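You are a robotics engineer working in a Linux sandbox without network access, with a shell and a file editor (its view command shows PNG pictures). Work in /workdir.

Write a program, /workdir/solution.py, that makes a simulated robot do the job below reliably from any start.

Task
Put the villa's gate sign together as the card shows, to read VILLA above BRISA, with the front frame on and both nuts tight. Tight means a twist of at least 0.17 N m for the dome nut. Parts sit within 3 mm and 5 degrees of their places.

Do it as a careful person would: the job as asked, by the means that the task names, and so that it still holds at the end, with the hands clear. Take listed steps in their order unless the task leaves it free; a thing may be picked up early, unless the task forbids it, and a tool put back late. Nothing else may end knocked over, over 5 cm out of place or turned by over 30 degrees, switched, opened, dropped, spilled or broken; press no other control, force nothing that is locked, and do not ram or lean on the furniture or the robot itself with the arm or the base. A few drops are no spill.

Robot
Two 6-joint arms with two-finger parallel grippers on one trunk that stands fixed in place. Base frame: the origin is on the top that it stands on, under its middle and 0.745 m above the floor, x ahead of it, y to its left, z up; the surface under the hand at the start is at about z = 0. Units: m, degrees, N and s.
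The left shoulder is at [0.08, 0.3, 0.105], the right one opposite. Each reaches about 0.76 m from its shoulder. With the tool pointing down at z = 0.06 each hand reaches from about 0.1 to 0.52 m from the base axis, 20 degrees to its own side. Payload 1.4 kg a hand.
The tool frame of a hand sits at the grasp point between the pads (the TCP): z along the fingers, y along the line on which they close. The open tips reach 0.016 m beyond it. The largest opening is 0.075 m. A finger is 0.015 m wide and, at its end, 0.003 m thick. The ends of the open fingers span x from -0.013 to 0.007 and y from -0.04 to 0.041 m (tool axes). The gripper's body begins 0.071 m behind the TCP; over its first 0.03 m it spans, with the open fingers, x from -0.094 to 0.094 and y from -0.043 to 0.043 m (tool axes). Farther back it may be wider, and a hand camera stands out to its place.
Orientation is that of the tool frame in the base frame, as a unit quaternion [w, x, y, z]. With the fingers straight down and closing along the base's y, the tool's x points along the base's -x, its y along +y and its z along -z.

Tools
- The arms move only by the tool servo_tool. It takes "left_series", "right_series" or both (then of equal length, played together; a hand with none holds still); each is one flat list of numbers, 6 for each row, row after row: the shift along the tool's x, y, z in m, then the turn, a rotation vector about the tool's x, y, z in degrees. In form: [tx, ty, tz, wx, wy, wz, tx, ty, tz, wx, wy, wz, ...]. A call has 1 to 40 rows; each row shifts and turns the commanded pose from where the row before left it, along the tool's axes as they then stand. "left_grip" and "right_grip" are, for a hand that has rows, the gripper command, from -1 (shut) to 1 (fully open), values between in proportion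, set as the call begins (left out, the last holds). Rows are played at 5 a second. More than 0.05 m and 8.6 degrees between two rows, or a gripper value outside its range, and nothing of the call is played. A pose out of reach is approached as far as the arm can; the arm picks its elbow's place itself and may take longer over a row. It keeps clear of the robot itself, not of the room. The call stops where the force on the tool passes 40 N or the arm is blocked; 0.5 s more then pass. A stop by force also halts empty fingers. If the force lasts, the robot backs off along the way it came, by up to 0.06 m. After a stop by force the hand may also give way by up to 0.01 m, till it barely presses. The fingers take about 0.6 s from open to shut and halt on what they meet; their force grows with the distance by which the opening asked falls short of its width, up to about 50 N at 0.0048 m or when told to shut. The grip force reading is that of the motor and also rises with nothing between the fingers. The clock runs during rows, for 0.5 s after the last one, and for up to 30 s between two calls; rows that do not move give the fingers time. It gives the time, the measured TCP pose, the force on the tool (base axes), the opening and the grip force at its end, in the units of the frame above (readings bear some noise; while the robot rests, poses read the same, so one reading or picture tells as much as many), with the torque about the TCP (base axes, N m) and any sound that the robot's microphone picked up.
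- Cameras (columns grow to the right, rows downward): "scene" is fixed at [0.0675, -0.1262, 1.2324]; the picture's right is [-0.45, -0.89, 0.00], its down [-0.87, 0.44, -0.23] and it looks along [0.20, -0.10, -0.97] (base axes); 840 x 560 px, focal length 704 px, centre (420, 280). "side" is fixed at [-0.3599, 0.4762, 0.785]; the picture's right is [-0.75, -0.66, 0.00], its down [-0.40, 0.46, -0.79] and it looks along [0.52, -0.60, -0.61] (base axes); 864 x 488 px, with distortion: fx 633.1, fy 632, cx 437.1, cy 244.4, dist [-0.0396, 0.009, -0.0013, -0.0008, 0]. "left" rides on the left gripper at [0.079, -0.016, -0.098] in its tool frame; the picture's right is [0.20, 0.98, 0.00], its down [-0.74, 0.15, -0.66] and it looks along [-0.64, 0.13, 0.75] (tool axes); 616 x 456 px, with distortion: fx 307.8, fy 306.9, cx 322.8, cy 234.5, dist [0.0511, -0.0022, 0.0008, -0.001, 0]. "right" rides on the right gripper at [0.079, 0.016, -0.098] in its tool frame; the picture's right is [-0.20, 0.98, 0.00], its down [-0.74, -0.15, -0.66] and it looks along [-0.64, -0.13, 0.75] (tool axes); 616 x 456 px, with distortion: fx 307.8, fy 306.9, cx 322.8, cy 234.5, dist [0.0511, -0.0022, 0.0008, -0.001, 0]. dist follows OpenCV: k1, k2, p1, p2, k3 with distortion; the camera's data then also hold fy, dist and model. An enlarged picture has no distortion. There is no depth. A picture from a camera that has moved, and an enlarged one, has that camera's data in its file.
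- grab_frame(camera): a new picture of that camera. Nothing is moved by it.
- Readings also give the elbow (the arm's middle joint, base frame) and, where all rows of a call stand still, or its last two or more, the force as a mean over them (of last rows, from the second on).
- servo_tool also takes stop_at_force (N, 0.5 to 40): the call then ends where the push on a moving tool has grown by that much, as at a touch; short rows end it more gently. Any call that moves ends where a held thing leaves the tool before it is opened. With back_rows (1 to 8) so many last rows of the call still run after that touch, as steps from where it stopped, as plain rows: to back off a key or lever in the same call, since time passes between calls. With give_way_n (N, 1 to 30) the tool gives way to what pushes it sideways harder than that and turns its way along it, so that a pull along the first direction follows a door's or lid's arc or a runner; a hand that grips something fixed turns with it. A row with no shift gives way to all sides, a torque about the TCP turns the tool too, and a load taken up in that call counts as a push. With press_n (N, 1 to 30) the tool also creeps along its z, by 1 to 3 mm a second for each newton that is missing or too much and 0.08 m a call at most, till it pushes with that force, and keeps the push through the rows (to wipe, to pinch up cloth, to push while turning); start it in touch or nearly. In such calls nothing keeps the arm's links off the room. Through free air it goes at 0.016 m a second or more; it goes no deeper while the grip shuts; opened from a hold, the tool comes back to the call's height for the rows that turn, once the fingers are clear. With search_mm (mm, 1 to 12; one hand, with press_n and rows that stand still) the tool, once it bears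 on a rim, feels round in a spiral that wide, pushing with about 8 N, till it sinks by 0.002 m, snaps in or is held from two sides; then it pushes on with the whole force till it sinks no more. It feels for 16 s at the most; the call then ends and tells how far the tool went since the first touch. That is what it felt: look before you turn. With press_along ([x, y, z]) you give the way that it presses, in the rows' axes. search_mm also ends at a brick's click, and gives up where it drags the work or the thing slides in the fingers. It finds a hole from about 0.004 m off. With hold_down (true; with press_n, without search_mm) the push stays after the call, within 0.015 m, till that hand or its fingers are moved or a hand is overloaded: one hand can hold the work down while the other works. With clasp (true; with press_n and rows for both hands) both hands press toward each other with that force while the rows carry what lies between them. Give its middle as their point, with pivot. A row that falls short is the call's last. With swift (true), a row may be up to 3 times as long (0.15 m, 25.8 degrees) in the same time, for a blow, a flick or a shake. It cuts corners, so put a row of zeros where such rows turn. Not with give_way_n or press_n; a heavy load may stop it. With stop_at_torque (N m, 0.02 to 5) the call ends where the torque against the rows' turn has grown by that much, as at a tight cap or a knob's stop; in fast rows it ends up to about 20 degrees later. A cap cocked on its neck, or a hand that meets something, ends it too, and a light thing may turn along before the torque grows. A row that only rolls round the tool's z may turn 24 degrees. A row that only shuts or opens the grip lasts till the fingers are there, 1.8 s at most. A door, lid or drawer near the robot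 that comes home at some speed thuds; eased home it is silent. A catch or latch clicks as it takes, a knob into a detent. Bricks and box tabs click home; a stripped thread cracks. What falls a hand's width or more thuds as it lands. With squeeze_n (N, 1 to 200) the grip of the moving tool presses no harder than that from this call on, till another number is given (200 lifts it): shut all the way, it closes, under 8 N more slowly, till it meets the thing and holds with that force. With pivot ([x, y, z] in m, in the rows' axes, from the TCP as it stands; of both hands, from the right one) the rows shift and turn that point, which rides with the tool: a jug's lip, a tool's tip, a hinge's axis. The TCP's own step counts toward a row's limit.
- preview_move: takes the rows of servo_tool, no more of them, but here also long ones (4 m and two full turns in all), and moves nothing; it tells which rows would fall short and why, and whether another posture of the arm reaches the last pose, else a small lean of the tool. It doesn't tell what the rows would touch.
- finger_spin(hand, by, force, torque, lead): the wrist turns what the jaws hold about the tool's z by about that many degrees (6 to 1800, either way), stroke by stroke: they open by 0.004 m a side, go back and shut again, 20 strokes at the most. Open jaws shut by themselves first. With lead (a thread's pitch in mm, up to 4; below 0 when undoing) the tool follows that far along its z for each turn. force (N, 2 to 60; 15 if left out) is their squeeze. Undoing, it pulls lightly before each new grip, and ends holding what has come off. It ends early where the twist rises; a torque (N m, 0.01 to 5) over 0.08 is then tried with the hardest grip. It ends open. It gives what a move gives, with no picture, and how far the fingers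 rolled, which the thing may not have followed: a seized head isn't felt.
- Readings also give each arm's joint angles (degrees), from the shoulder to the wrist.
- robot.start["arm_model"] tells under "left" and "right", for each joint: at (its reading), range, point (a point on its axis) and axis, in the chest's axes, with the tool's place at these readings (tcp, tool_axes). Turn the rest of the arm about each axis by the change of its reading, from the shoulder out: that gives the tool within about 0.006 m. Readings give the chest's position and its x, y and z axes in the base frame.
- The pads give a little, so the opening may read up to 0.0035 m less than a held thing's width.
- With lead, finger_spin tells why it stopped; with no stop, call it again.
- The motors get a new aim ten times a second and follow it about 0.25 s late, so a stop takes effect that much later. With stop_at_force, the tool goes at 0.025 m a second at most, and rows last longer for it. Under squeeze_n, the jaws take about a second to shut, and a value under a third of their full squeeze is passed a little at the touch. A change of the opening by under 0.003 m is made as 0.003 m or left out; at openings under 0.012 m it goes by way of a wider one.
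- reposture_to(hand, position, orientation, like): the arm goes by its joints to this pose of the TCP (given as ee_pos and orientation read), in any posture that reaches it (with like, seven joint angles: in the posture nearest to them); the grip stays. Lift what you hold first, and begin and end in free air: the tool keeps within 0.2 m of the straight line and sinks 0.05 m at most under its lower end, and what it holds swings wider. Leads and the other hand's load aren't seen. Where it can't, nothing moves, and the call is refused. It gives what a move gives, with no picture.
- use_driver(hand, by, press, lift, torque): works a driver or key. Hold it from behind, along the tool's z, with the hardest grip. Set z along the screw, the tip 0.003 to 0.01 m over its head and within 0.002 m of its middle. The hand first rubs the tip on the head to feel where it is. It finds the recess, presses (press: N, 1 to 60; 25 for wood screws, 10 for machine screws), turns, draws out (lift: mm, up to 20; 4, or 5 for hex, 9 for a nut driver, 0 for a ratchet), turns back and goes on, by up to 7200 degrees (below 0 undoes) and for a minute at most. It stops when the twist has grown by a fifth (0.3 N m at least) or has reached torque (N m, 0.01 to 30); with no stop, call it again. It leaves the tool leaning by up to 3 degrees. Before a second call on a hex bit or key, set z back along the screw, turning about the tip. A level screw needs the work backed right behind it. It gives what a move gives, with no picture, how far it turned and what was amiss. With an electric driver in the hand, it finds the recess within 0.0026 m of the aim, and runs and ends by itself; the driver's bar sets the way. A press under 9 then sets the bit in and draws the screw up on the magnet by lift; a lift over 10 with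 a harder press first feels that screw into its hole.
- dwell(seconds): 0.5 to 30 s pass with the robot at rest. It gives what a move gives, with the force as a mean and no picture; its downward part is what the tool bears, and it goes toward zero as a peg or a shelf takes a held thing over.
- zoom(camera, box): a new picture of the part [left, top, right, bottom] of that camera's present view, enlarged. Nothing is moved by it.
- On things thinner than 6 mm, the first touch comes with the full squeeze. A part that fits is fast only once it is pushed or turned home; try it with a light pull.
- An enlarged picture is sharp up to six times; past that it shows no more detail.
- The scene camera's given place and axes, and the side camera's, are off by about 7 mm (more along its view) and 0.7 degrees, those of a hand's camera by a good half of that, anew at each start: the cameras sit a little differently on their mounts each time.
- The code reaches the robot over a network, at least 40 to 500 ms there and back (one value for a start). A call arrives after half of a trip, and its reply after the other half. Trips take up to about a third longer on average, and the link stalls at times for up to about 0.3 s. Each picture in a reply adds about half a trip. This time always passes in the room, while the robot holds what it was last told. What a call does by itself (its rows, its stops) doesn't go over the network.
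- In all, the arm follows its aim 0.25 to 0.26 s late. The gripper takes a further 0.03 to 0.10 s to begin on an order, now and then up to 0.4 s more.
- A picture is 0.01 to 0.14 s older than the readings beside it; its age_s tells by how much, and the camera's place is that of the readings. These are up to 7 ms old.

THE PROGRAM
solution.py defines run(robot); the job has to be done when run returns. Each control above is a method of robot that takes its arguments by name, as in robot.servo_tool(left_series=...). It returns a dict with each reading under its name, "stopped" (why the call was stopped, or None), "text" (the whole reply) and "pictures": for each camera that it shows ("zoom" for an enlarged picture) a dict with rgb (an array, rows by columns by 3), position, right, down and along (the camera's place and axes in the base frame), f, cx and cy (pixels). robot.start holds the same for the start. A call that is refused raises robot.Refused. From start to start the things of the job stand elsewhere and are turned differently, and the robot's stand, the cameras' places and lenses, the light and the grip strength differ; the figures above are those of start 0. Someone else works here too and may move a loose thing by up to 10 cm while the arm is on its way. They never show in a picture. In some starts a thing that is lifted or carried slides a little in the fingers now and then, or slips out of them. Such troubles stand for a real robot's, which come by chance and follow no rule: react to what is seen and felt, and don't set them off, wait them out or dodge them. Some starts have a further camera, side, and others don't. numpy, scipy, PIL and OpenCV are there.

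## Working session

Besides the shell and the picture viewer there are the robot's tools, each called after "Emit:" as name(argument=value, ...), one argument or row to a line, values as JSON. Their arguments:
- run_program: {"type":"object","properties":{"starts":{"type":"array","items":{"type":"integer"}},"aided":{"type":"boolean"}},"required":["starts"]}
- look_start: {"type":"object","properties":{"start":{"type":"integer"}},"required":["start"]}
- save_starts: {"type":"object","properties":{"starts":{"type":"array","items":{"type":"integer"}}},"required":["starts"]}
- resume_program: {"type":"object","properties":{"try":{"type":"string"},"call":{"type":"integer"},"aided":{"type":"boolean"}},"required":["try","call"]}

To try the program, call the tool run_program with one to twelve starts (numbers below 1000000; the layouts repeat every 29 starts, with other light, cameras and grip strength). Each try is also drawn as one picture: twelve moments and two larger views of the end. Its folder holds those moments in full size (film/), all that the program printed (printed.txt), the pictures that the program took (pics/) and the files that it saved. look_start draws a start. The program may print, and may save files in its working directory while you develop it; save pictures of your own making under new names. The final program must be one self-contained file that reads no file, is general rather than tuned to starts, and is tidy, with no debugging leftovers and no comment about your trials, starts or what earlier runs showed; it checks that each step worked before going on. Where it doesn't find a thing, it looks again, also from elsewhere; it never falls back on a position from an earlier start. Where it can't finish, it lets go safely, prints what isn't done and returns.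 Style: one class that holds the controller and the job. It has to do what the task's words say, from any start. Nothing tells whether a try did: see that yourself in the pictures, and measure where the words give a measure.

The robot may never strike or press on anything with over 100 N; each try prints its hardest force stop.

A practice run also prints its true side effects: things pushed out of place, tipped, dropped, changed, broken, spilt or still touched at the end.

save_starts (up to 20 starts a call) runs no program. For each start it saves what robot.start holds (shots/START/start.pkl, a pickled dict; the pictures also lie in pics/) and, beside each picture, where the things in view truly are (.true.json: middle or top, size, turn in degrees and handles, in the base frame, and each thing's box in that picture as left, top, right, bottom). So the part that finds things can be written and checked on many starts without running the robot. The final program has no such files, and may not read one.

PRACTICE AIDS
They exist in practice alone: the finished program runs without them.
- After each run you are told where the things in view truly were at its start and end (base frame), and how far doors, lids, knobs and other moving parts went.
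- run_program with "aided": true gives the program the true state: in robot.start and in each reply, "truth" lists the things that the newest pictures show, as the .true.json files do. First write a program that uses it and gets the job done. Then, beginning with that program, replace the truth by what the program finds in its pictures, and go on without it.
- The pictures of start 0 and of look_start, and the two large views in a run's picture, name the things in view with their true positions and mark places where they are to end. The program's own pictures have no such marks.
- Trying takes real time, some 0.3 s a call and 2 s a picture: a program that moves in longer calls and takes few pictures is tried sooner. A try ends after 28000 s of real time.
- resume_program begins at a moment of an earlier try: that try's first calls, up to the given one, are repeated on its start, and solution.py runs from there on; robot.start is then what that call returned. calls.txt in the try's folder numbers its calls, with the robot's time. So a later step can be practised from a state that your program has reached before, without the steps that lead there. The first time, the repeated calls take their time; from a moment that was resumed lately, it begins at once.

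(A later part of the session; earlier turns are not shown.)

```bash
cd /workdir && cat parts/b_vision.py
```

```text
# ---------------------------------------------------------------- shapes of the parts

TILE_TOP, PLATE_TOP, WALL_TOP, BOSS_TOP, STUD_TOP, REST_TOP, FRAME_TOP, NUT_TOP = 9, 4, 9, 13.1, 26.2, 14, 5, 18.5
STUD_X, ROW_Y, PITCH, NUT_SEAT = 100, 33.5, 30.45, BOSS_TOP + FRAME_TOP
POT_TOP, CARD_TOP = 118, 280
MAP, CELL = np.array([-320, 800, -920, 920]), 2
WORDS = ("VILLA", "BRISA")
PLATE = [(118, -20), (118, 20), (85, 70.6), (-85, 70.6), (-118, 20), (-118, -20), (-85, -70.6), (85, -70.6)]
NUT_PROFILE = [(12, 0), (12.5, 0.5), (12.8, 1.6), (12.8, 9.8), (12.5, 11.3), (12, 11.8), (9.2, 15), (7.3, 16.6), (4, 18)]
LETTERS = {
    "V": [(3, [(-7.4, 9.6), (0.2, -9)]), (1.4, [(0.2, -10.5), (8, 9.6)]), (1.2, [(-11.2, 9.6), (-1.8, 9.6)]),
          (1.2, [(3.8, 9.6), (11.6, 9.6)])],
    "I": [(3, [(0, 9), (0, -10)]), (1.2, [(-5, 9.6), (5, 9.6)]), (1.2, [(-5, -10.4), (5, -10.4)])],
    "L": [(3, [(-3.8, 9), (-3.8, -10)]), (1.2, [(-9, 9.6), (1.8, 9.6)]),
          (1.4, [(-9, -10.4), (7, -10.2), (8.6, -4.5)])],
    "A": [(3, [(0, 8), (7.4, -10)]), (1.4, [(-0.4, 9.6), (-8, -10)]), (1.2, [(-5, -3.3), (4, -3.3)]),
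          (1.2, [(-11.6, -10.4), (-3.5, -10.4)]), (1.2, [(1.8, -10.4), (11, -10.4)])],
    "B": [(3, [(-4, 9), (-4, -10)]), (1.2, [(-9, 9.6), (2, 9.6), (5, 7.5), (5, 2.5), (2, 0), (-4, 0)]),
          (1.2, [(2, 0), (6.5, -2.5), (6.5, -8), (3, -10.4), (-9, -10.4)]),
          (3, [(5.6, 6.5), (5.6, 3.5)]), (3, [(7.3, -3.5), (7.3, -7)])],
    "R": [(3, [(-4.6, 9), (-4.6, -10)]), (1.2, [(-9.6, 9.6), (2, 9.6), (5, 7.5), (5, 2.3), (2, -0.5), (-4, -0.5)]),
          (1.2, [(-9.6, -10.4), (0.5, -10.4)]), (3, [(5.8, 6.5), (5.8, 3.3)]),
          (2.6, [(3.5, -1.5), (5.5, -4.5), (6.5, -9), (8.5, -10)])],
    "S": [(1.3, [(5.8, 4), (5.8, 9.5), (4, 8.3), (0, 9.7), (-4, 8.8), (-6, 6)]),
          (2.8, [(-5.8, 5), (-4.5, 2.3), (4, -1.8), (5.9, -5)]),
          (1.3, [(6, -6), (4, -9.5), (0, -10.5), (-5, -9), (-7, -10.3), (-7, -3.5)])],
}
BLUE_INSIDE, DARK_INSIDE, BRASS_INSIDE = np.eye(3)


def line(a, b, count, inset=0.08):
    """Points and directions along an edge. Seen from above, the inside lies to the left."""
    a, b = (np.append(p, 0)[:3].astype(float) for p in (a, b))
    return a + np.linspace(inset, 1 - inset, count)[:, None] * (b - a), np.tile((b - a) / np.linalg.norm(b - a), (count, 1))


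def arc(centre, radius, angles, sense=1):
    c, s = np.cos(angles), np.sin(angles)
    return np.append(centre, 0)[:3] + np.c_[c, s, 0 * c] * radius, np.c_[-s, c, 0 * c] * sense


def skyline(edge, profile, eye):
    """Moves an edge to that point of its cross-section (outward, up) which stands out most for the eye."""
    points, along = edge
    out = np.c_[along[:, 1], -along[:, 0], 0 * along[:, 0]]
    options = np.stack([points + out * a + (0, 0, b) for a, b in profile], 1)
    angle = np.arctan2(((options - eye) * out[:, None]).sum(-1), eye[2] - options[..., 2])
    return options[np.arange(len(points)), angle.argmax(1)], along


def flanks(centre, radius, low, high, eye, count):
    """The two straight outlines of an upright cylinder."""
    toward = eye[:2] - centre
    angles = np.arctan2(toward[1], toward[0]) + np.array([1, -1]) * np.arccos(min(radius / np.hypot(*toward), 1))
    right, left = arc(centre, radius, angles)[0][:, :2]
    return [line((*right, low), (*right, high), count), line((*left, high), (*left, low), count)]


def joined(edges, colour):
    points, along = (np.vstack(part) for part in zip(*edges))
    return points, along, np.tile(colour, (len(points), 1))


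def tile_edges(eye, sides=True):
    w, end, band = 14.86, 28.9, 18
    x, t = np.linspace(13.5, -13.5, 20), np.linspace(0, 2 * np.pi, 14, endpoint=False)
    wave = np.c_[x, -20.36 - 1.15 * np.sin(x * 0.419), 0 * x], np.c_[-1 + 0 * x, 0.482 * np.cos(x * 0.419), 0 * x]
    dot = np.c_[5.97 * np.cos(t), 22.24 - 3.1 * np.sin(t), 0 * t], np.c_[-5.97 * np.sin(t), -3.1 * np.cos(t), 0 * t]
    edges = [line((w, end), (-w, end), 12), line((-w, band), (w, band), 14), line((-w, -end), (w, -end), 12), wave, dot]
    if sides:
        edges += [line((-w, end), (-w, band), 7, 0.15), line((w, band), (w, end), 7, 0.15),
                  line((w, -end), (w, -21), 6, 0.15), line((-w, -21), (-w, -end), 6, 0.15)]
    points, along, colour = joined(edges, BLUE_INSIDE)
    return points + (0, 0, TILE_TOP), along, colour


laid_tile_edges = partial(tile_edges, sides=False)


def scroll_edges(eye):
    """The outer outlines of the two spirals of round rod."""
    angles, round_rod = np.linspace(335, 505, 16) * DEG, arc((0, 2.74), 3.23, np.linspace(-80, 80, 17) * DEG)[0][:, :2]
    points, along = arc((-24.05, 86.05), 15.37 - 1.04 * (angles[:, None] - np.pi), angles)
    return [skyline((points * (s, 1, 1), along * (1, s, 1)), round_rod, eye) for s in (1, -1)]


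def sign_edges(eye, framed=False):
    edges = scroll_edges(eye)
    for a, b in zip(PLATE, PLATE[1:] + PLATE[:1]):
        profile = [(-0.3, 0), (0, 0.4), (0, PLATE_TOP - 0.4), (-0.3, PLATE_TOP)]
        points, along = line(a, b, 44 if a[1] == b[1] else 18, 0.04)
        if a[1] == b[1]:
            profile += [(-3.75, WALL_TOP)] + [(0, BOSS_TOP + FRAME_TOP)] * framed
        points, along = skyline((points, along), profile, eye)
        keep = ((np.abs(points[:, 0]) > 47) | (points[:, 1] < 60)) & (points[:, 2] < BOSS_TOP)
        edges.append((points[keep], along[keep]))
    studs = [edge for x in (-STUD_X, STUD_X) for edge in flanks(np.array([x, 0]), 2.9, 19.5, STUD_TOP - 1.2, eye, 4)]
    return tuple(np.vstack(pair) for pair in zip(joined(edges, DARK_INSIDE), joined(studs, -DARK_INSIDE)))


def frame_edges(eye):
    edges = []
    for s in (1, -1):
        for a, b, count in (((85, 70.7), (-85, 70.7), 34), ((85, 14), (85, 70.7), 12), ((85, -70.7), (85, -14), 12),
                            ((-74, 60), (74, 60), 30), ((74, 60), (74, 6.9), 12), ((74, 6.9), (-74, 6.9), 30),
                            ((-74, 6.9), (-74, 60), 12)):
            edges.append(line(np.multiply(a, s), np.multiply(b, s), count, 0.06))
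        edges.append(arc((STUD_X * s, 0), 12.95, np.linspace(-2.2, 2.2, 14) + (s < 0) * np.pi))
    profile = [(-0.3, 0), (0, 0.3), (0, FRAME_TOP - 0.3), (-0.3, FRAME_TOP)]
    return joined([skyline(edge, profile, eye) for edge in edges], DARK_INSIDE)


def nut_edges(eye):
    ring = arc((0, 0), 0, np.linspace(0, 2 * np.pi, 56, endpoint=False))
    return joined([skyline(ring, NUT_PROFILE, eye)] + flanks(np.zeros(2), 12.8, 1.6, 9.8, eye, 6), BRASS_INSIDE)


def finger_edges(eye, opening=75):
    edges = []
    for s in (1, -1):
        corners = np.array([(-29.7, 0.2, -11.8), (-5.6, 0, 15.9), (5.7, 0, 16), (5.8, 1.3, 16.15), (5.8, 2.1, 16.15),
                            (5.4, 2.9, 16.6), (5.5, 7.8, -11), (5.6, 16.4, -31.8)]) * (1, s, 1) + (0, s * opening / 2, 0)
        for i, count in ((0, 14), (1, 8), (3, 4), (5, 14), (6, 10)):
            edges.append(line(*corners[i:i + 2][::-s], count, 0.12))
    return joined(edges, DARK_INSIDE)


def hand_blocks(opening):
    """Corners of convex blocks that cover the gripper as its own camera sees it."""
    fingers = [np.vstack([box(x, (s * opening / 2, s * (opening / 2 + thick)), (z,)) for x, thick, z in levels])
               for s in (1, -1) for levels in ((((-6.7, 6.3), 3.5, 17), ((-31, 6.3), 8.5, -11)),
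                                               (((-31, 6.3), 8.5, -11), ((-70, 6.3), 30, -62)))]
    return fingers + [box((-94, 8), (-62, 62), (-58, -100))]


def rectangle(x0, x1, y0, y1):
    return np.array([(x0, y0), (x1, y0), (x1, y1), (x0, y1)], float)


def disc(x, y, a, b=None):
    return arc((x, y), (a, b or a, 0), np.linspace(0, 2 * np.pi, 24))[0][:, :2]


def prism(polygon, low, high):
    return np.vstack([np.c_[polygon, np.full(len(polygon), z)] for z in (low, high)])


WOOD, IRON, WHITE, BLUE, TEAL, YELLOW, BRASS = ((160, 128, 90), (52, 50, 50), (185, 180, 165), (35, 55, 125),
                                                (60, 115, 135), (190, 160, 40), (135, 90, 30))
TONES = np.array([[0.17, 1, 0], [0.17, -1, -1], [0.17, 0, 1]], np.float32)
TILE_SHAPE = rectangle(-15, 15, -29, 29)
FRAME_SHAPES = [rectangle(-85, 85, 60, 70.7), rectangle(-85, 85, -70.7, -60), rectangle(-STUD_X, STUD_X, -7, 7),
                rectangle(74, 85, -70, 70), rectangle(-85, -74, -70, 70), disc(STUD_X, 0, 13), disc(-STUD_X, 0, 13)]
REST_SHAPES = [rectangle(47, 61, -78, 78), rectangle(-61, -47, -78, 78)]
SIGN_SHAPES = [np.array(PLATE, float), disc(-25, 85, 16), disc(25, 85, 16)]
TILE_PAINT = [(WHITE, TILE_SHAPE), (BLUE, rectangle(-15, 15, 18, 29)), (YELLOW, disc(0, 22.2, 6, 3.1)),
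              (TEAL, rectangle(-15, 15, -29, -20.4)), ((140, 140, 150), rectangle(-8, 8, -11, 10))]
SIGN_PAINT = [(IRON, shape) for shape in SIGN_SHAPES]
FRAME_PAINT = [(IRON, shape) for shape in FRAME_SHAPES]
# How a part may look: half the size of the template, its step, the turns to try, the ground, the coloured polygons.
LOOKS = {
    "sign": (130, 5, range(0, 360, 6), WOOD, SIGN_PAINT),
    "sign with tiles": (130, 5, range(0, 360, 6), WOOD, SIGN_PAINT + [(WOOD, rectangle(-76, 76, -62, 62))]),
    "frame on rest": (116, 4, range(-180, 0, 4), WOOD, FRAME_PAINT + [(IRON, shape) for shape in REST_SHAPES]),
    "frame": (116, 4, range(-180, 0, 4), WOOD, FRAME_PAINT),
    "frame on sign": (116, 4, range(-180, 0, 4), WOOD, FRAME_PAINT),
    "tile": (35, 2.5, range(0, 360, 10), WOOD, TILE_PAINT),
    "tile on sign": (35, 2.5, range(0, 360, 10), (95, 95, 100), TILE_PAINT),
    "nut": (22, 2, [0], WOOD, [(BRASS, disc(0, 0, 13))]),
    "nut on sign": (22, 2, [0], (95, 95, 100), [(BRASS, disc(0, 0, 13))]),
}
EDGES = {"tile": tile_edges, "nut": nut_edges, "sign": sign_edges, "frame": frame_edges}
FACE = {"tile": TILE_TOP, "nut": 9, "sign": PLATE_TOP, "frame": FRAME_TOP / 2}


# ---------------------------------------------------------------- seeing

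def camera_pose(picture):
    axes = np.array([picture["right"], picture["down"], picture["along"]], float).T
    return pose(nearest_rotation(axes), np.multiply(picture["position"], 1000))


def make_view(picture, T):
    """A picture with its lens and pose, cues that are low on blue, on iron and on brass, and a mask of what to ignore."""
    rgb = picture["rgb"].astype(np.float32)
    cues = rgb[..., 0] - rgb[..., 2], rgb.max(-1) - 0.4 * rgb.min(-1), np.log(rgb + 12) @ np.float32([-40, -80, 120])
    return {"image": rgb, "cues": np.dstack(cues), "hidden": np.zeros(rgb.shape[:2], np.uint8), "pose": T,
            "f": picture["f"], "cx": picture["cx"], "cy": picture["cy"]}


def project(view, points):
    P = apply(inverse(view["pose"]), points)
    depth = np.maximum(P[..., 2], 1)
    return P[..., :2] / depth[..., None] * view["f"] + (view["cx"], view["cy"]), depth


def sample(image, uv, outside=0):
    uv = (uv - 0.5).astype(np.float32)
    return cv2.remap(image, uv[..., 0], uv[..., 1], cv2.INTER_LINEAR, borderValue=(outside,) * 4)


def plane_grid(x0, x1, y0, y1, step):
    x, y = np.meshgrid(np.arange(x0, x1, step) + step / 2, np.arange(y0, y1, step) + step / 2)
    return np.stack([x, y, 0 * x], -1)


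def colours(view, grid):
    """Log brightness, redness and blueness at the points of a grid; not a number where they are not in view."""
    uv, depth = project(view, grid)
    blur = 0.4 * np.linalg.norm(grid[0, 1] - grid[0, 0]) * view["f"] / np.median(depth)
    image = cv2.GaussianBlur(view["image"], (0, 0), float(np.clip(blur, 0.3, 8)))
    image[view["hidden"] > 0] = np.nan
    return np.log(sample(image, uv, np.nan) + 12) @ TONES


def hide(view, blocks):
    for block in blocks:
        hull = cv2.convexHull(np.clip(project(view, block)[0], -9999, 9999).astype(np.int32))
        cv2.fillConvexPoly(view["hidden"], hull, 1)


@lru_cache(maxsize=None)
def template(look, degrees):
    half, step, _, ground, shapes = LOOKS[look]
    count = 4 * round(half / step)
    image = np.full((2 * count, 2 * count, 3), ground, np.float32)
    for colour, polygon in shapes:
        corners = polygon @ turn(2, degrees * DEG)[:2, :2].T * 4 / step + count - 0.5
        cv2.fillPoly(image, [np.round(corners).astype(np.int32)], colour)
    return np.log(cv2.resize(image, None, fx=0.25, fy=0.25, interpolation=cv2.INTER_AREA) + 12) @ TONES


def spot(view, look, z, bounds):
    """Places within bounds (x0, x1, y0, y1) that look like a part, best first, as (likeness, pose)."""
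    half, step, angles = LOOKS[look][:3]
    grid = plane_grid(*np.add(bounds, (-half, half, -half, half)), step) + (0, 0, z + FACE[look.split()[0]])
    image = colours(view, grid)
    if np.isnan(image).all():
        return []
    image = np.nan_to_num(image - np.nanmedian(image, (0, 1)))
    pattern = template(look, 0)
    size, ones = len(pattern), np.ones(pattern.shape[:2], np.float32)
    total = [cv2.matchTemplate(image[..., i], ones, cv2.TM_CCORR) for i in range(3)]
    spread = cv2.matchTemplate((image ** 2).sum(-1), ones, cv2.TM_CCORR) - sum(t * t for t in total) / ones.size
    scores = np.stack([cv2.matchTemplate(image, template(look, angle), cv2.TM_CCOEFF) for angle in angles])
    best = 2 * scores.max(0) / (spread + pattern.var((0, 1)).sum() * ones.size)
    peaks = np.argwhere((best == cv2.dilate(best, np.ones((size // 2 | 1,) * 2))) & (best > 0.25))
    found = [(best[j, i], flat(*grid[j, i, :2] + (size - 1) * step / 2, angles[scores[:, j, i].argmax()] * DEG, z))
             for j, i in peaks]
    return sorted(found, key=lambda item: -item[0])


def outline(view, T, model):
    """The model's visible edge points with their colour cues, pixels, outward normals and pixels per mm."""
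    points, along, colour = model(apply(inverse(T), view["pose"][None, :3, 3])[0])
    uv, depth = project(view, apply(T, points))
    tangent = project(view, apply(T, points + 0.05 * along))[0] - uv
    normal = tangent[:, ::-1] * (-1, 1) / (np.linalg.norm(tangent, axis=1, keepdims=True) + 1e-9)
    seen = ((sample(view["hidden"], uv[:, None], 1)[:, 0] == 0) & (uv > 5).all(1)
            & (uv < np.array(view["image"].shape[1::-1]) - 5).all(1))
    return points[seen], colour[seen], uv[seen], normal[seen], view["f"] / depth[seen]


def sweep(view, model, guess, radius, width):
    """Slides the model's outline across the picture. Returns the pose with the best contrast and that contrast."""
    points, colour, uv, normal, scale = outline(view, guess, model)
    if len(points) < 8:
        return guess, 0
    count = int(np.ceil(1.5 * radius / width))
    offsets = plane_grid(-count - 0.5, count, -count - 0.5, count, 1).reshape(-1, 3) * radius / count
    image = cv2.GaussianBlur(view["cues"], (0, 0), float(np.clip(0.5 * width * scale.mean(), 0.5, 8)))
    spots = uv[:, None] + offsets[:, :2] * scale[:, None, None]
    across = (normal * width * scale[:, None])[:, None]
    rise = ((sample(image, spots + across, np.nan) - sample(image, spots - across, np.nan)) * colour[:, None]).sum(-1)
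    score = (np.nan_to_num(np.tanh(rise / 35)) * (sample(view["hidden"], spots, 1) == 0)).mean(0)
    return pose(p=view["pose"][:3, :3] @ offsets[score.argmax()]) @ guess, score.max()


def find_edges(view, T, model, reach):
    """Looks for the model's edges within reach. Returns model points, image normals, found pixels, and which count."""
    points, colour, uv, normal, scale = outline(view, T, model)
    if not len(points):
        return points, normal, uv, np.zeros(0, bool)
    step = np.maximum(reach * scale / 24, 0.25)
    count, half = 24, int(np.clip(1.2 / np.median(step), 1, 5) + 0.5)
    offsets = np.arange(-count - half, count + half + 1) * step[:, None]
    spots = uv[:, None] + offsets[..., None] * normal[:, None]
    profile = sum(sample(view["cues"], spots + k * normal[:, None, ::-1] * (1, -1)) for k in (-2, -1, 0, 1, 2)) / 5
    value = (profile * colour[:, None]).sum(-1)
    rise = value[:, 2 * half:] - value[:, :-2 * half]
    rise *= sample(view["hidden"], spots[:, half:-half], 1) == 0
    peak = (rise * np.exp(-0.5 * (np.arange(-count, count + 1) / count) ** 2))[:, 1:-1].argmax(1) + 1
    a, b, c = (rise[np.arange(len(peak)), peak + k] for k in (-1, 0, 1))
    fine = np.clip(0.5 * (a - c) / np.minimum(a - 2 * b + c, -1e-6), -1, 1)
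    good = (b >= a) & (b >= c) & (b > max(4, 0.15 * np.percentile(b, 80)))
    return points, normal, uv + normal * ((peak - count + fine) * step)[:, None], good


def fit(views, model, guess, slack, reaches):
    """Refines a pose on the edges in the views. Slack is the guess's uncertainty (mm, degrees) in its own axes.

    Returns the pose, the share of the visible edge points that agree with it, and their number.
    """
    T, prior = guess, np.diag(1 / (np.asarray(slack, float) * (1, 1, 1, DEG, DEG, DEG)) ** 2)
    for reach in reaches:
        found = [(view, *find_edges(view, T, model, reach)) for view in views]
        for _ in range(5):
            H, g, agree, visible = prior.copy(), -prior @ to_vector(inverse(guess) @ T), 0, 0
            for view, points, normal, target, good in found:
                M = inverse(view["pose"]) @ T
                P = apply(M, points)
                uv = P[:, :2] / P[:, 2:] * view["f"] + (view["cx"], view["cy"])
                pixel = P[:, 2] / view["f"]
                error = ((target - uv) * normal).sum(1) * pixel
                push = np.c_[normal, -(normal * P[:, :2]).sum(1) / P[:, 2]] @ M[:3, :3]
                J, noise = np.c_[push, np.cross(points, push)], np.hypot(0.5 * pixel, 0.05)
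                weight = good / noise ** 2 / (1 + (error / np.maximum(1.5 * noise, reach / 4)) ** 2) ** 2
                H, g = H + (J.T * weight) @ J, g + (J.T * weight) @ error
                agree, visible = agree + (good & (np.abs(error) < 2.5 * noise)).sum(), visible + len(good)
            T = T @ to_pose(np.linalg.solve(H, g))
    return T, agree / max(visible, 1), agree


def locate(view, model, guess, radius, slack):
    """The best fit within radius of a guess, as fit gives it."""
    reaches = [reach for reach in (16, 8, 4, 2, 1, 0.6) if reach <= max(radius, 2)]
    best = fit([view], model, guess, slack, reaches)
    if best[1] < 0.8 and radius > 2:
        start = sweep(view, model, guess, radius, np.clip(radius / 12, 0.7, 2))[0]
        best = max(best, *(fit([view], model, start, slack, reaches[-n:]) for n in (3, 5)), key=lambda result: result[2])
    return best


def read_letter(view, T):
    """The letter on a tile and its lead over the next best one."""
    grid = plane_grid(-13, 13, -14, 14, 0.5) + (0, 0, TILE_TOP)
    tones = colours(view, apply(T, grid))
    ink = np.nan_to_num(np.nanmean(tones[..., 0]) - tones[..., 0]) if np.isfinite(tones).any() else 0 * grid[..., 0]
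    scores = {}
    for letter, strokes in LETTERS.items():
        drawn = np.zeros((280, 260), np.float32)
        for width, stroke in strokes:
            cv2.polylines(drawn, [np.round((np.array(stroke) + (13, 14)) * 10).astype(np.int32)], False, 1, int(width * 10))
        drawn = cv2.GaussianBlur(cv2.resize(drawn, ink.shape[::-1], interpolation=cv2.INTER_AREA), (0, 0), 0.8)
        scores[letter] = np.corrcoef(drawn.ravel(), ink.ravel())[0, 1]
    first, second = sorted(scores, key=scores.get)[:-3:-1]
    return first, scores[first] - scores[second], scores[first]


def scenery(view, sign, frames):
    """Heights of the pots and the card over the map's cells; not a number where the view does not tell."""
    grid = plane_grid(*MAP, 2 * CELL)
    tones = colours(view, grid)
    unseen = np.isnan(tones[..., 0])
    middle = (grid[..., 0] > 100) & (grid[..., 0] < 500) & (np.abs(grid[..., 1]) < 600) & ~unseen
    if middle.sum() < 2000:
        return np.nan
    light, red, blue = np.moveaxis(np.nan_to_num(tones - np.median(tones[middle], 0)), -1, 0)
    known = np.zeros(unseen.shape, np.uint8)
    for T, shape in [(sign, rectangle(-125, 125, -78, 108))] + [(T, rectangle(-120, 120, -85, 85)) for T in frames]:
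        if T is not None:
            paint(known, T, shape, 1, 0, 2 * CELL)

    def cleaned(mask, *steps):
        mask = (mask & (known == 0)).astype(np.uint8)
        for operation, size in steps:
            kernel = cv2.getStructuringElement(cv2.MORPH_ELLIPSE, (size // (2 * CELL) | 1,) * 2)
            mask = cv2.morphologyEx(mask, operation, kernel)
        return mask

    clay = cleaned((red > 0.14) & (light < 0.12), (cv2.MORPH_CLOSE, 14), (cv2.MORPH_OPEN, 10), (cv2.MORPH_CLOSE, 60),
                   (cv2.MORPH_OPEN, 40))
    for contour in cv2.findContours(clay, cv2.RETR_EXTERNAL, cv2.CHAIN_APPROX_SIMPLE)[0]:
        if np.ptp(contour[:, 0], axis=0).max() * 2 * CELL < 260:
            cv2.fillConvexPoly(clay, cv2.convexHull(contour), 1)
    eye = view["pose"][:3, 3]
    behind = eye[:2] + (grid[..., :2] - eye[:2]) * eye[2] / (eye[2] - 60)
    pots = clay & sample(clay | unseen, (behind - MAP[::2]) / (2 * CELL), 1)
    pots = cv2.dilate(pots, cv2.getStructuringElement(cv2.MORPH_ELLIPSE, (13, 13)))
    card = cleaned((blue - red > 0.28) & (grid[..., 0] > 430), (cv2.MORPH_CLOSE, 10), (cv2.MORPH_OPEN, 70))
    depth = np.cumsum(np.maximum.accumulate(card, 1), 1) * 2 * CELL
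    ramp = np.roll(np.minimum(3 * depth, CARD_TOP).astype(np.float32), -2, 1)
    heights = np.maximum(pots * np.float32(POT_TOP), cv2.dilate(ramp, np.ones((9, 1))))
    heights[unseen & (heights == 0)] = np.nan
    return cv2.resize(heights, None, fx=2, fy=2, interpolation=cv2.INTER_NEAREST)


def paint(heights, T, polygon, height, margin, cell=CELL):
    """Raises a map of heights over a polygon of the part at T."""
    corners = (apply(T, prism(polygon, 0, 0))[:len(polygon), :2] - MAP[::2]) / cell - 0.5
    corners, layer = [np.round(corners * 16).astype(np.int32)], np.zeros(heights.shape, np.uint8)
    cv2.fillPoly(layer, corners, 1, shift=4)
    if margin >= cell:
        cv2.polylines(layer, corners, True, 1, round(2 * margin / cell), shift=4)
    heights[(layer > 0) & (heights < height)] = height
```

```bash
cd /workdir && sed -n 1,470p parts/d_class.py
```

```text
# ---------------------------------------------------------------- the controller

# Doubt about an arm before it has seen anything: joint zeros, place of its base, place of its fingertips.
ARM_DOUBT = np.r_[np.full(6, 1.5 * DEG), 14, 14, 4, 0.8 * DEG, 0.8 * DEG, DEG, 1, 1, 1]
# Every joint ends a move coming from the side of RUN_UP, so that friction and backlash always leave the same lag.
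RUN_UP = np.array([1.2, -1.2, -1.6, 2.4, 1.2, 1.2]) * DEG
FRICTION = np.sign(RUN_UP) * 0.25 * DEG
LIFTING = np.array([False, True, True, True, False, False])
PARKED = np.array([142, 15, 72, 82, 90, 0]) * DEG
RAISED = np.array([0, 0, 90, 85, 90, 0]) * DEG
UNITS = np.array([1000, 1000, 1000, DEG, DEG, DEG])


class GateSign:
    """A step that goes wrong raises RuntimeError; the job then lets go, surveys the table and carries on."""

    def __init__(self, robot):
        self.robot, self.reading = robot, dict(robot.start)
        self.lens = dict(robot.start["pictures"])
        self.mount = {hand: inverse(self.read_pose(hand)) @ camera_pose(self.lens[hand]) for hand in SIDE}
        self.errors = {hand: np.zeros(len(ARM_DOUBT)) for hand in SIDE}
        self.doubt = {hand: np.diag(ARM_DOUBT ** 2) for hand in SIDE}
        self.aim = {hand: self.joints(hand) for hand in SIDE}
        self.lag = {hand: np.zeros(6) for hand in SIDE}
        self.calibrated, self.oriented, self.parked = set(), set(), set()
        self.fixtures = robot_heights()
        self.scenery = np.full_like(self.fixtures, np.nan)
        self.sign, self.rest, self.loose, self.held = None, None, [], None
        self.sign_found, self.frame_lifted = False, False
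        self.tiles, self.frame, self.nuts = {}, None, {}
        self.ground, self.avoided = [], []

    # ---- readings and the model of each arm

    def call(self, tool, **arguments):
        reply = getattr(self.robot, tool)(**arguments)
        self.reading.update(reply)
        self.count = getattr(self, "count", 0) + 1  #D
        self.odd(reply)  #D
        return reply

    def read_pose(self, hand):
        w, x, y, z = self.reading[hand + "_orientation"]
        return pose(Rotation.from_quat([x, y, z, w]).as_matrix(), np.multiply(self.reading[hand + "_ee_pos"], 1000))

    def joints(self, hand):
        q = solve(hand, self.read_pose(hand))
        if np.isnan(q).any():
            q = np.delete(self.reading[hand + "_joint angles"], 2) * DEG
            if hand == "left":
                q = q * (-1, 1, 1, 1, -1, -1) + (0, 0, 0, 0, np.pi, 0)
        return q

    def opening(self, hand):
        return self.reading[hand + "_grip_width"] * 1000

    def true_pose(self, hand, q, errors=None):
        e = self.errors[hand] if errors is None else errors
        base = arm_base(hand) @ to_pose(e[..., 6:12]) @ inverse(arm_base(hand))
        return base @ forward(hand, q + e[..., :6]) @ pose(p=e[..., 12:])

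    def joints_for(self, hand, T):
        e = self.errors[hand]
        base = arm_base(hand) @ inverse(to_pose(e[6:12])) @ inverse(arm_base(hand))
        return solve(hand, base @ T @ pose(p=-e[12:])) - e[:6]

    def tool(self, hand):
        return self.true_pose(hand, self.joints(hand))

    def learn(self, hand, seen, mapped):
        """Corrects the arm's model by how a flat-lying part is seen against where the survey has it."""
        q, steps = self.joints(hand), np.diag(ARM_DOUBT) * 1e-3
        relative = inverse(self.tool(hand)) @ seen
        miss = to_vector(inverse(mapped) @ self.true_pose(hand, q, self.errors[hand] + np.vstack([0 * ARM_DOUBT, steps])) @ relative)
        J = (miss[1:] - miss[0]).T / np.diag(steps)
        noise = np.diag(np.array([4, 4, 0.6, 0.35 * DEG, 0.35 * DEG, DEG]) ** 2)
        for rows in ([2, 3, 4], [0, 1, 5]):
            H, P = J[rows], self.doubt[hand]
            spread = np.linalg.inv(H @ P @ H.T + noise[np.ix_(rows, rows)])
            if miss[0, rows] @ spread @ miss[0, rows] > 25:
                break
            gain = P @ H.T @ spread
            change = -gain @ miss[0, rows]
            self.errors[hand], self.doubt[hand] = self.errors[hand] + change, P - gain @ H @ P
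            miss[0] += J @ change
        return self.tool(hand) @ relative

    # ---- moving

    def rows(self, hand, path):
        poses = forward(hand, np.vstack([self.aim[hand], path]))
        return to_vector(inverse(poses[:-1]) @ poses[1:]) / UNITS

    def play(self, hand, path, **options):
        """Leads the arm's command from where it is through joint postures. Tells whether a torque stop ended it."""
        rows = self.rows(hand, np.vstack([path, path[-1]]))
        self.parked.discard(hand)
        for chunk in np.array_split(rows, (len(rows) + 39) // 40):
            reply = self.call("servo_tool", **{hand + "_series": chunk.ravel().tolist()}, **options)
            stopped = reply["stopped"] or next((key for key in reply if "out of reach" in key), None)
            if stopped:
                self.aim[hand] = self.joints(hand)
                if "stop_at_torque" in options and "torque" in stopped:
                    return True
                raise RuntimeError(f"the {hand} arm was stopped: {stopped}")
        self.aim[hand] = path[-1]
        return False

    def allowed(self, hand, stations, then=np.zeros((0, 6))):
        """Whether the robot would go through stations and on to further postures without coming too near itself."""
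        path = self.densify(hand, [self.aim[hand], *stations], 12)
        path = np.vstack([path[np.unique(np.linspace(0, len(path) - 1, 39 - len(then)).round().astype(int))], then])
        if np.isnan(path).any():
            return False
        reply = self.call("preview_move", **{hand + "_series": self.rows(hand, path).ravel().tolist()})
        return not any("fall short" in key for key in reply)

    def densify(self, hand, stations, step):
        """Postures along straight joint paths after the first station, at most step mm apart, slow at both ends."""
        fine = np.vstack([np.linspace(a, b, 40) for a, b in zip(stations, stations[1:])])
        poses = forward(hand, fine)
        moves = to_vector(inverse(poses[:-1]) @ poses[1:])
        sizes = np.maximum(np.linalg.norm(moves[:, :3], axis=1), np.linalg.norm(moves[:, 3:], axis=1) * step / (7 * DEG))
        length = np.r_[0, np.cumsum(sizes + 1e-9)]
        count = int(length[-1] / step) + 1
        paces = np.ones(count) if count < 3 else np.r_[0.35, 0.7, np.ones(count - 1), 0.7, 0.35]
        marks = np.cumsum(paces) / paces.sum() * length[-1]
        return np.stack([np.interp(marks, length, column) for column in fine.T], 1)

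    def posture(self, hand, T):
        q = self.joints_for(hand, T)
        if leeway(q) < 0.5 * DEG:
            raise RuntimeError(f"a pose is out of the {hand} arm's reach")
        return q

    def arrive(self, hand, stations, step, trust, **options):
        """Goes through stations to a last one, by way of the run-up, and notes how far the joints stay behind."""
        goal = stations[-1]
        start = np.clip(goal + RUN_UP, JOINT_LOW, JOINT_HIGH)
        path = self.densify(hand, [self.aim[hand], *stations[:-1], start], step)
        self.play(hand, np.vstack([path, goal + np.outer((1, 0.6, 0.25, 0), start - goal)]), **options)
        self.trace(f"lag {np.round((goal - self.joints(hand)) / DEG, 2)} was {np.round(self.lag[hand] / DEG, 2)}")  #D
        change = np.clip(goal - self.joints(hand) - self.lag[hand], -1.5 * DEG, 1.5 * DEG)
        self.lag[hand] = np.clip(self.lag[hand] + trust * change, -3.5 * DEG, 3.5 * DEG)

    def steer(self, hand, target):
        """A short move through free air to a true tool pose."""
        self.arrive(hand, [self.posture(hand, target) + self.lag[hand]], 12, 0.5)

    def sink(self, hand, target):
        """Goes straight down to a true tool pose, or until something holds the soft arm up. Returns the height left."""
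        goal = np.where(LIFTING, self.posture(hand, target) + self.lag[hand], self.aim[hand] + FRICTION)
        self.play(hand, self.densify(hand, [np.where(LIFTING, self.aim[hand], goal), goal], 4))
        self.trace(f"sunk to {v6(inverse(target) @ self.tool(hand))}")  #D
        return self.height_over(hand, target)

    def nudge(self, hand, *shifts):
        """Shifts the command by each of a few small offsets from where it is now."""
        change = [self.posture(hand, pose(p=offset) @ self.tool(hand)) - self.joints(hand) for offset in shifts]
        self.play(hand, self.aim[hand] + np.array(change))

    def tip_height(self, hand):
        return apply(self.tool(hand), [(0, 0, TIP)])[0, 2]

    def height_over(self, hand, target):
        return self.tip_height(hand) - apply(target, [(0, 0, TIP)])[0, 2]

    def miss(self, hand, target, lever):
        """How far the fingertips, or what they hold at a lever's length, are from a target. Height counts for less."""
        here, there = self.tool(hand) @ shift(z=TIP), target @ shift(z=TIP)
        tilt_x, tilt_y, yaw = to_vector(here @ inverse(there))[3:]
        x, y, z = here[:3, 3] - there[:3, 3]
        return max(np.hypot(x, y), abs(z) / 2.5, lever * abs(yaw), lever * np.hypot(tilt_x, tilt_y) / 2)

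    def grip(self, hand, opening, rows=3, squeeze=200):
        self.call("servo_tool", **{hand + "_series": [0.0] * 6 * rows, hand + "_grip": float(opening / 37.5 - 1)}, squeeze_n=squeeze)

    def room(self, hand, q, heights, points):
        """The least spare height under the hand and the forearm in each posture."""
        _, fore, wrist, _ = links(hand, q + self.errors[hand][:6])
        arm = np.concatenate([apply(fore, FOREARM_BODY), apply(wrist, WRIST_BODY)], -2)
        return np.minimum(headroom(heights, apply(self.true_pose(hand, q), points), HAND_MARGIN), headroom(heights, arm, 10))

    def routes(self, hand, goal, opening=None):
        """A few routes to a posture, as lists of stations: first the lowest that keep the hand and its load clear."""
        heights, now = self.heights([self.held], 12), self.joints(hand)
        points = hand_points(max(self.opening(hand), opening or 0), self.opening(hand))
        routes = []
        for rises in sorted(((a, b) for a in (0, 0.15, 0.35, 0.65, 1) for b in (0, 0.15, 0.35, 0.65, 1)), key=sum):
            stations = [q + rise * (RAISED - q) * (0, 1, 1, 1, 1, 0) for q, rise in zip((now, goal + RUN_UP), rises)] + [goal]
            path = self.densify(hand, [now] + stations, 8)
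            spare = self.room(hand, path, heights, points)
            if self.held:
                load = apply(self.true_pose(hand, path) @ self.held["hold"], UNDERSIDE[self.held["kind"]])
                spare = np.minimum(spare, headroom(heights, load))
            routes.append((np.maximum(12 - spare, 0).sum(), stations))
        routes.sort(key=lambda route: route[0])
        self.trace(f"routes {hand} {np.round(goal / DEG)} worst {routes[0][0]:.0f}")  #D
        return [stations for cost, stations in routes[:6] if cost <= 1.5 * routes[0][0] + 20]

    def travel(self, hand, goal, opening=None):
        routes = self.routes(hand, goal, opening)
        route = next((route for route in routes if self.allowed(hand, route)), routes[0])
        self.arrive(hand, route, 24 if self.held else 36, 1, **({} if opening is None else {hand + "_grip": float(opening / 37.5 - 1)}))

    def park(self, hand):
        if hand not in self.parked:
            self.travel(hand, PARKED * (SIDE[hand], 1, 1, 1, 1, 1), 75)
            self.parked.add(hand)

    def swing(self, hand, degrees):
        """Holds the hand high up, turned to its own side."""
        self.travel(hand, RAISED + (degrees * SIDE[hand] * DEG, 0, 0, 0, 0, 0), 75)

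    def take_turn(self, hand):
        for other in SIDE:
            if other != hand:
                self.park(other)

    @staticmethod
    def above(T, height):
        """A tool pose lifted straight up at first, and then along the tool's axis."""
        return shift(z=min(height, 18)) @ T @ shift(z=-max(height - 18, 0))

    def rise(self, hand, lift=HOVER):
        """Lifts the hand off its work, as far as it reaches."""
        goals = self.joints_for(hand, np.array([self.above(self.tool(hand), height) for height in np.linspace(0, lift, 6)]))
        goals = goals[np.logical_and.accumulate(leeway(goals) > 0)]
        if len(goals) > 1:
            offset = np.where(LIFTING, self.lag[hand] + 2 * FRICTION, self.aim[hand] - self.joints(hand))
            self.play(hand, np.vstack([goals[0], self.densify(hand, list(goals), 10)]) + offset)

    # ---- looking

    def eye(self, camera):
        return self.tool(camera) @ self.mount[camera] if camera in SIDE else camera_pose(self.lens[camera])

    def look(self, camera, centre=None, radius=None):
        """An undistorted picture of a camera's whole field, or enlarged round a point."""
        lens = self.lens[camera]
        size = np.array(lens["rgb"].shape[1::-1], float)
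        middle, half = size / 2, size / 2
        if centre is not None:
            uv, depth = project({**lens, "pose": self.eye(camera)}, [centre])
            half = size / 2 * np.clip(radius * lens["f"] / depth[0] / (size[1] / 2), 0.15, 1)
            middle = np.clip(uv[0], half, size - half)
        picture = self.call("zoom", camera=camera, box=np.round(np.r_[middle - half, middle + half]).astype(int).tolist())
        view = make_view(picture["pictures"]["zoom"], self.eye(camera))
        if camera in SIDE and camera in self.calibrated:
            hide(view, [apply(self.tool(camera), block) for block in hand_blocks(self.opening(camera))])
        return view

    def calibrate(self, hand):
        """Finds where the hand's camera really sits, from the outline of its open fingers."""
        view = self.look(hand, apply(self.tool(hand), [(0, 0, -5)])[0], 58)
        view["pose"] = self.mount[hand]
        model = partial(finger_edges, opening=self.opening(hand))
        T, share, count = locate(view, model, np.eye(4), 12, (5, 5, 5, 0.3, 0.3, 0.3))
        self.note(f"fingers {hand} {v6(T)} {share:.2f} {count}", view, [(model, T)])  #D
        if share > 0.8 and count > 60:
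            self.mount[hand] = inverse(T) @ self.mount[hand]
            self.calibrated.add(hand)

    def model(self, kind):
        return self.sign_model if kind == "sign" else EDGES[kind]

    def identify(self, camera, look, guess):
        """Takes a close look at a likely place. Returns the part that lies there, if any."""
        near, kind = camera in SIDE, look.split()[0]
        view = self.look(camera, guess[:3, 3], RADIUS[kind] + 25)
        again = spot(view, look, guess[2, 3], np.repeat(guess[:2, 3], 2) + (-16, 16, -16, 16))
        tilt = 0.01 if kind == "nut" else 3 if near else 0.5
        slack = (6, 6, 15 if kind != "nut" else 0.5, tilt, tilt, 0.01 if kind == "nut" else 6)
        T, share, count = max((locate(view, self.model(kind), start, 6, slack) for start in [guess] + [T for _, T in again[:1]]),
                              key=lambda result: result[2])
        letter, lead, likeness = read_letter(view, T) if kind == "tile" else (None, 1, 1)
        self.note(f"seen {look} {letter} {v6(T)} share {share:.2f} {count} letter {likeness:.2f} {lead:.2f}", view, [(self.model(kind), T)])  #D
        if share < 0.4 or count < 25 or likeness < 0.55 or lead < 0.05:
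            return None
        eye, z = view["pose"][:3, 3], guess[2, 3]
        if kind != "sign" and look != "frame on rest":
            z = height_at(self.things(self.loose), apply(T, UNDERSIDE[kind] * 0.8)).max()
        T[:3, 3] = eye + (T[:3, 3] - eye) * (eye[2] - z) / (eye[2] - T[2, 3])
        T = level(T, z)
        return {"kind": kind, "letter": letter, "pose": T, "mapped": None if near or kind == "nut" or z > guess[2, 3] else T}

    def missing(self):
        """What has still to be found: kinds of parts, and letters for the tiles."""
        wanted = Counter(letter for row, word in enumerate(WORDS) for i, letter in enumerate(word) if (row, i) not in self.tiles)
        wanted.update(sign=not self.sign_found, frame=self.frame is None, nut=2 - len(self.nuts))
        return wanted - Counter(part["letter"] or part["kind"] for part in self.loose)

    def guesses(self, view, look):
        """Places in a view that are worth a closer look for a part."""
        kind = look.split()[0]
        if look.endswith("on sign"):
            if kind == "frame":
                return [self.sign["pose"] @ shift(z=BOSS_TOP)] * self.frame_lifted
            places = spot(view, look, 9, np.repeat(self.sign["pose"][:2, 3], 2) + (-125, 125, -125, 125))
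        elif kind == "frame" and self.frame_lifted != (look == "frame"):
            return []
        else:
            places = spot(view, look, REST_TOP * (look == "frame on rest"), (-80, 680, -780, 780))
        known = [self.sign["pose"]] if kind == "sign" and self.sign else []
        return known + [T for likeness, T in places[:16 if kind == "tile" else 5] if likeness > 0.34]

    def search(self, camera):
        """Adds what a camera shows to the map and to the list of parts."""
        view = self.look(camera)
        for look in LOOKS:
            kind = look.split()[0]

            def wanted():
                return any(key == kind or (kind == "tile" and len(key) == 1) for key in self.missing())

            for guess in self.guesses(view, look) if wanted() and (self.sign or kind == "sign") else []:
                taken = [part["pose"] for part in self.loose if part["kind"] == kind]
                taken += [self.sign["pose"] @ T for T in self.tiles.values() if kind == "tile"]
                taken += [self.sign["pose"] @ shift(STUD_X * end) for end in self.nuts if kind == "nut"]
                taken += [self.sign["pose"]] if kind == "frame" and look != "frame on sign" else []
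                if not wanted() or any(gap(guess, T) < (45 if camera in SIDE else 9) for T in taken):
                    continue
                part = self.identify(camera, look, guess)
                if part and kind == "sign":
                    self.sign, self.sign_found = {**part, "mapped": part["pose"]}, True
                elif part and (part["letter"] or kind) in self.missing() and all(gap(part["pose"], T) > 9 for T in taken):
                    self.loose.append(part)
                    self.ground.append(part["pose"][:2, 3])
                    self.rest = part["pose"] if look == "frame on rest" else self.rest
        frames = [part["pose"] for part in self.loose if part["kind"] == "frame"]
        chart = scenery(view, self.sign and self.sign["pose"], frames + [self.rest] * (self.rest is not None))
        self.scenery = np.where(np.isnan(self.scenery), chart, self.scenery)

    def survey(self):
        """Finds the sign and the loose parts afresh, looking on from other places as long as something is missing."""
        for hand in SIDE:
            self.park(hand)
            if hand not in self.calibrated:
                self.calibrate(hand)
        self.loose, self.sign_found = [], False
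        if self.sign:
            self.sign["pose"] = self.sign["mapped"]
        self.search("scene")
        for degrees in (75, 30):
            if self.missing() or len(self.calibrated) < 2:
                for hand in SIDE:
                    self.swing(hand, degrees)
                    if hand not in self.calibrated:
                        self.calibrate(hand)
                self.search("scene")
        for hand in SIDE:
            for degrees in (115, 75, 35, -5, -45):
                if self.missing():
                    self.take_turn(hand)
                    self.swing(hand, degrees)
                    self.search(hand)
        self.note(f"survey: missing {dict(self.missing())}", chart=True)  #D
        if not self.sign_found:
            raise RuntimeError("the sign is not found")

    def surroundings(self):
        """A map of how high the robot, the pots and the card stand. What no camera has shown counts as high as a pot."""
        return np.maximum(self.fixtures, np.nan_to_num(self.scenery, nan=POT_TOP))

    def things(self, without):
        """A map of how high the things of the job stand, leaving out some loose parts."""
        heights = np.zeros_like(self.fixtures)
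        for part in self.loose:
            if not any(part is other for other in without):
                for shape in SHAPES[part["kind"]]:
                    top = apply(part["pose"], prism(shape, 0, HEIGHT[part["kind"]]))[:, 2].max()
                    paint(heights, part["pose"], shape, max(top, HEIGHT[part["kind"]]), 0)
        if self.rest is not None:
            paint(heights, self.rest, rectangle(-61, 61, -78, 78), REST_TOP, 0)
        if self.sign:
            T = level(self.sign["pose"])
            for shape in SIGN_SHAPES:
                paint(heights, T, shape, PLATE_TOP, 0)
            for end in (1, -1):
                paint(heights, T, disc(STUD_X * end, 0, 13 if end in self.nuts else 4), STUD_TOP + 15 * (end in self.nuts), 0)
            for tile in self.tiles.values():
                paint(heights, T @ tile, TILE_SHAPE * 0.94, PLATE_TOP + TILE_TOP, 0)
            for shape in FRAME_SHAPES if self.frame is not None else []:
                paint(heights, T, shape, NUT_SEAT, 0)
        return heights

    def heights(self, without=(), margin=2):
        kernel = cv2.getStructuringElement(cv2.MORPH_ELLIPSE, (2 * margin // CELL | 1,) * 2)
        return np.maximum(cv2.dilate(np.maximum(self.things(without), self.fixtures), kernel), self.surroundings())

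    def sight(self, hand, part, radius, view=None):
        """Renews a part's pose, in the frame of this arm's model, from its own camera."""
        kind = part["kind"]
        view = view or self.look(hand, part["pose"][:3, 3], RADIUS[kind] + radius + 4)
        model = self.model(kind)
        angle = 5 if radius > 8 else 0.5
        slack = (radius, radius, radius, angle, angle, angle)
        if kind == "nut":
            slack = (radius, radius, 0.15, 0.01, 0.01, 0.01)
        elif kind == "sign" and radius < 30:
            slack = (radius, radius, 1.2, 0.5, 0.5, angle)
        T, share, count = locate(view, model, part["pose"], radius, slack)
        self.note(f"sight {kind} moved {v6(inverse(part['pose']) @ T)} {share:.2f} {count}", view, [(model, T)])  #D
        if share < 0.45 or count < 20 or (kind == "tile" and radius > 8 and read_letter(view, T)[0] != part["letter"]):
            raise RuntimeError(f"the {kind} is not where it was")
        if radius > 8 and part["mapped"] is not None:
            T = self.learn(hand, T, part["mapped"])
        part["pose"] = T

    def sign_model(self, eye):
        """The edges of the sign with what has been put on it."""
        edges = [sign_edges(eye, self.frame is not None)]
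        points, along, colour = tile_edges(eye)
        inner = np.flatnonzero((np.abs(points[:, 0]) < 14) & (np.abs(points[:, 1]) < 26))[::2]
        edges += [(apply(T, points[inner]), along[inner] @ T[:3, :3].T, colour[inner]) for T in self.tiles.values()]
        return tuple(np.vstack(column) for column in zip(*edges))

    def hover(self, hand, goal, height, tolerance, look, lever=30):
        """Comes to rest over a goal, again and again until a look shows the hand to be close enough."""
        for attempt in range(8):
            self.steer(hand, self.above(goal(), height))
            look()
            self.trace(f"hover {height}: miss {self.miss(hand, self.above(goal(), height), lever):.2f} {v6(inverse(self.above(goal(), height) @ shift(z=TIP)) @ self.tool(hand) @ shift(z=TIP))}")  #D
            if self.miss(hand, self.above(goal(), height), lever) < tolerance * (1 + attempt / 6):
                return
        raise RuntimeError("the hand does not settle over its goal")

    # ---- planning

    def effort(self, hand, poses, grasps, heights, fingers, spare):
        """What it costs to use each grasp (columns) on a part at each pose (rows); infinite where it cannot be done."""
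        tools = poses[:, None] @ np.array([grasp["tool"] for grasp in grasps])
        points = np.array([grasp[fingers] for grasp in grasps])
        cost = np.zeros(tools.shape[:2])
        for height in (HOVER, 0, 18, 32):
            rows, columns = np.nonzero(np.isfinite(cost))
            q = self.joints_for(hand, self.above(tools[rows, columns], height))
            free = leeway(q) / DEG
            fine = free > spare
            fine[fine] = self.room(hand, q[fine], heights, points[columns[fine]]) > -0.5
            strain = 12 / np.maximum(free, 1) + np.maximum(q[:, 2] / DEG - 136, 0)
            cost[rows, columns] = np.where(fine, np.maximum(cost[rows, columns], strain), np.inf)
        for other, T, penalty in self.avoided:
            if other == hand:
                cost[(np.abs(tools - T)[..., :3, :3].max((-1, -2)) < 0.1) & (gap(tools, T) < 10)] += penalty
        return cost

    def penalty(self, hand, T):
        """What it costs that the robot may refuse to come so near itself as a tool pose needs."""
        route = self.routes(hand, self.posture(hand, self.above(T, HOVER)))[0]
        for margin, cost in ((7, 0), (2, 10)):
            postures = self.joints_for(hand, np.array([pose(p=offset) @ self.above(T, height) for height in (15, 0)
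                                                       for offset in box((-margin, margin), (-margin, margin))]))
            if self.allowed(hand, route, np.vstack([route[-1] + RUN_UP, postures[:4] + RUN_UP, postures])):
                return cost
        return np.inf

    def plan(self, part, goals, heights, extra):
        """The best next move of a part: (cost, hand, grasp, pose, whether that pose is a goal or only on the way)."""
        grasps, moves, picks, ends = GRASPS[part["kind"]], [], {}, {}
        own = np.array([grasp["cost"] for grasp in grasps])
        for hand in SIDE:
            picks[hand] = own + self.effort(hand, part["pose"][None], grasps, heights, "points", 4)[0]
            end = self.effort(hand, goals, grasps, heights, "closed", 4) + [0 if grasp["mounts"] else np.inf for grasp in grasps]
            ends[hand] = own + end.min(0) + extra[hand]
            i = (picks[hand] + ends[hand]).argmin()
            moves.append((picks[hand][i] + ends[hand][i], hand, grasps[i], goals[end[:, i].argmin()], True))
        return min(moves, key=lambda move: move[0]), picks, ends
```

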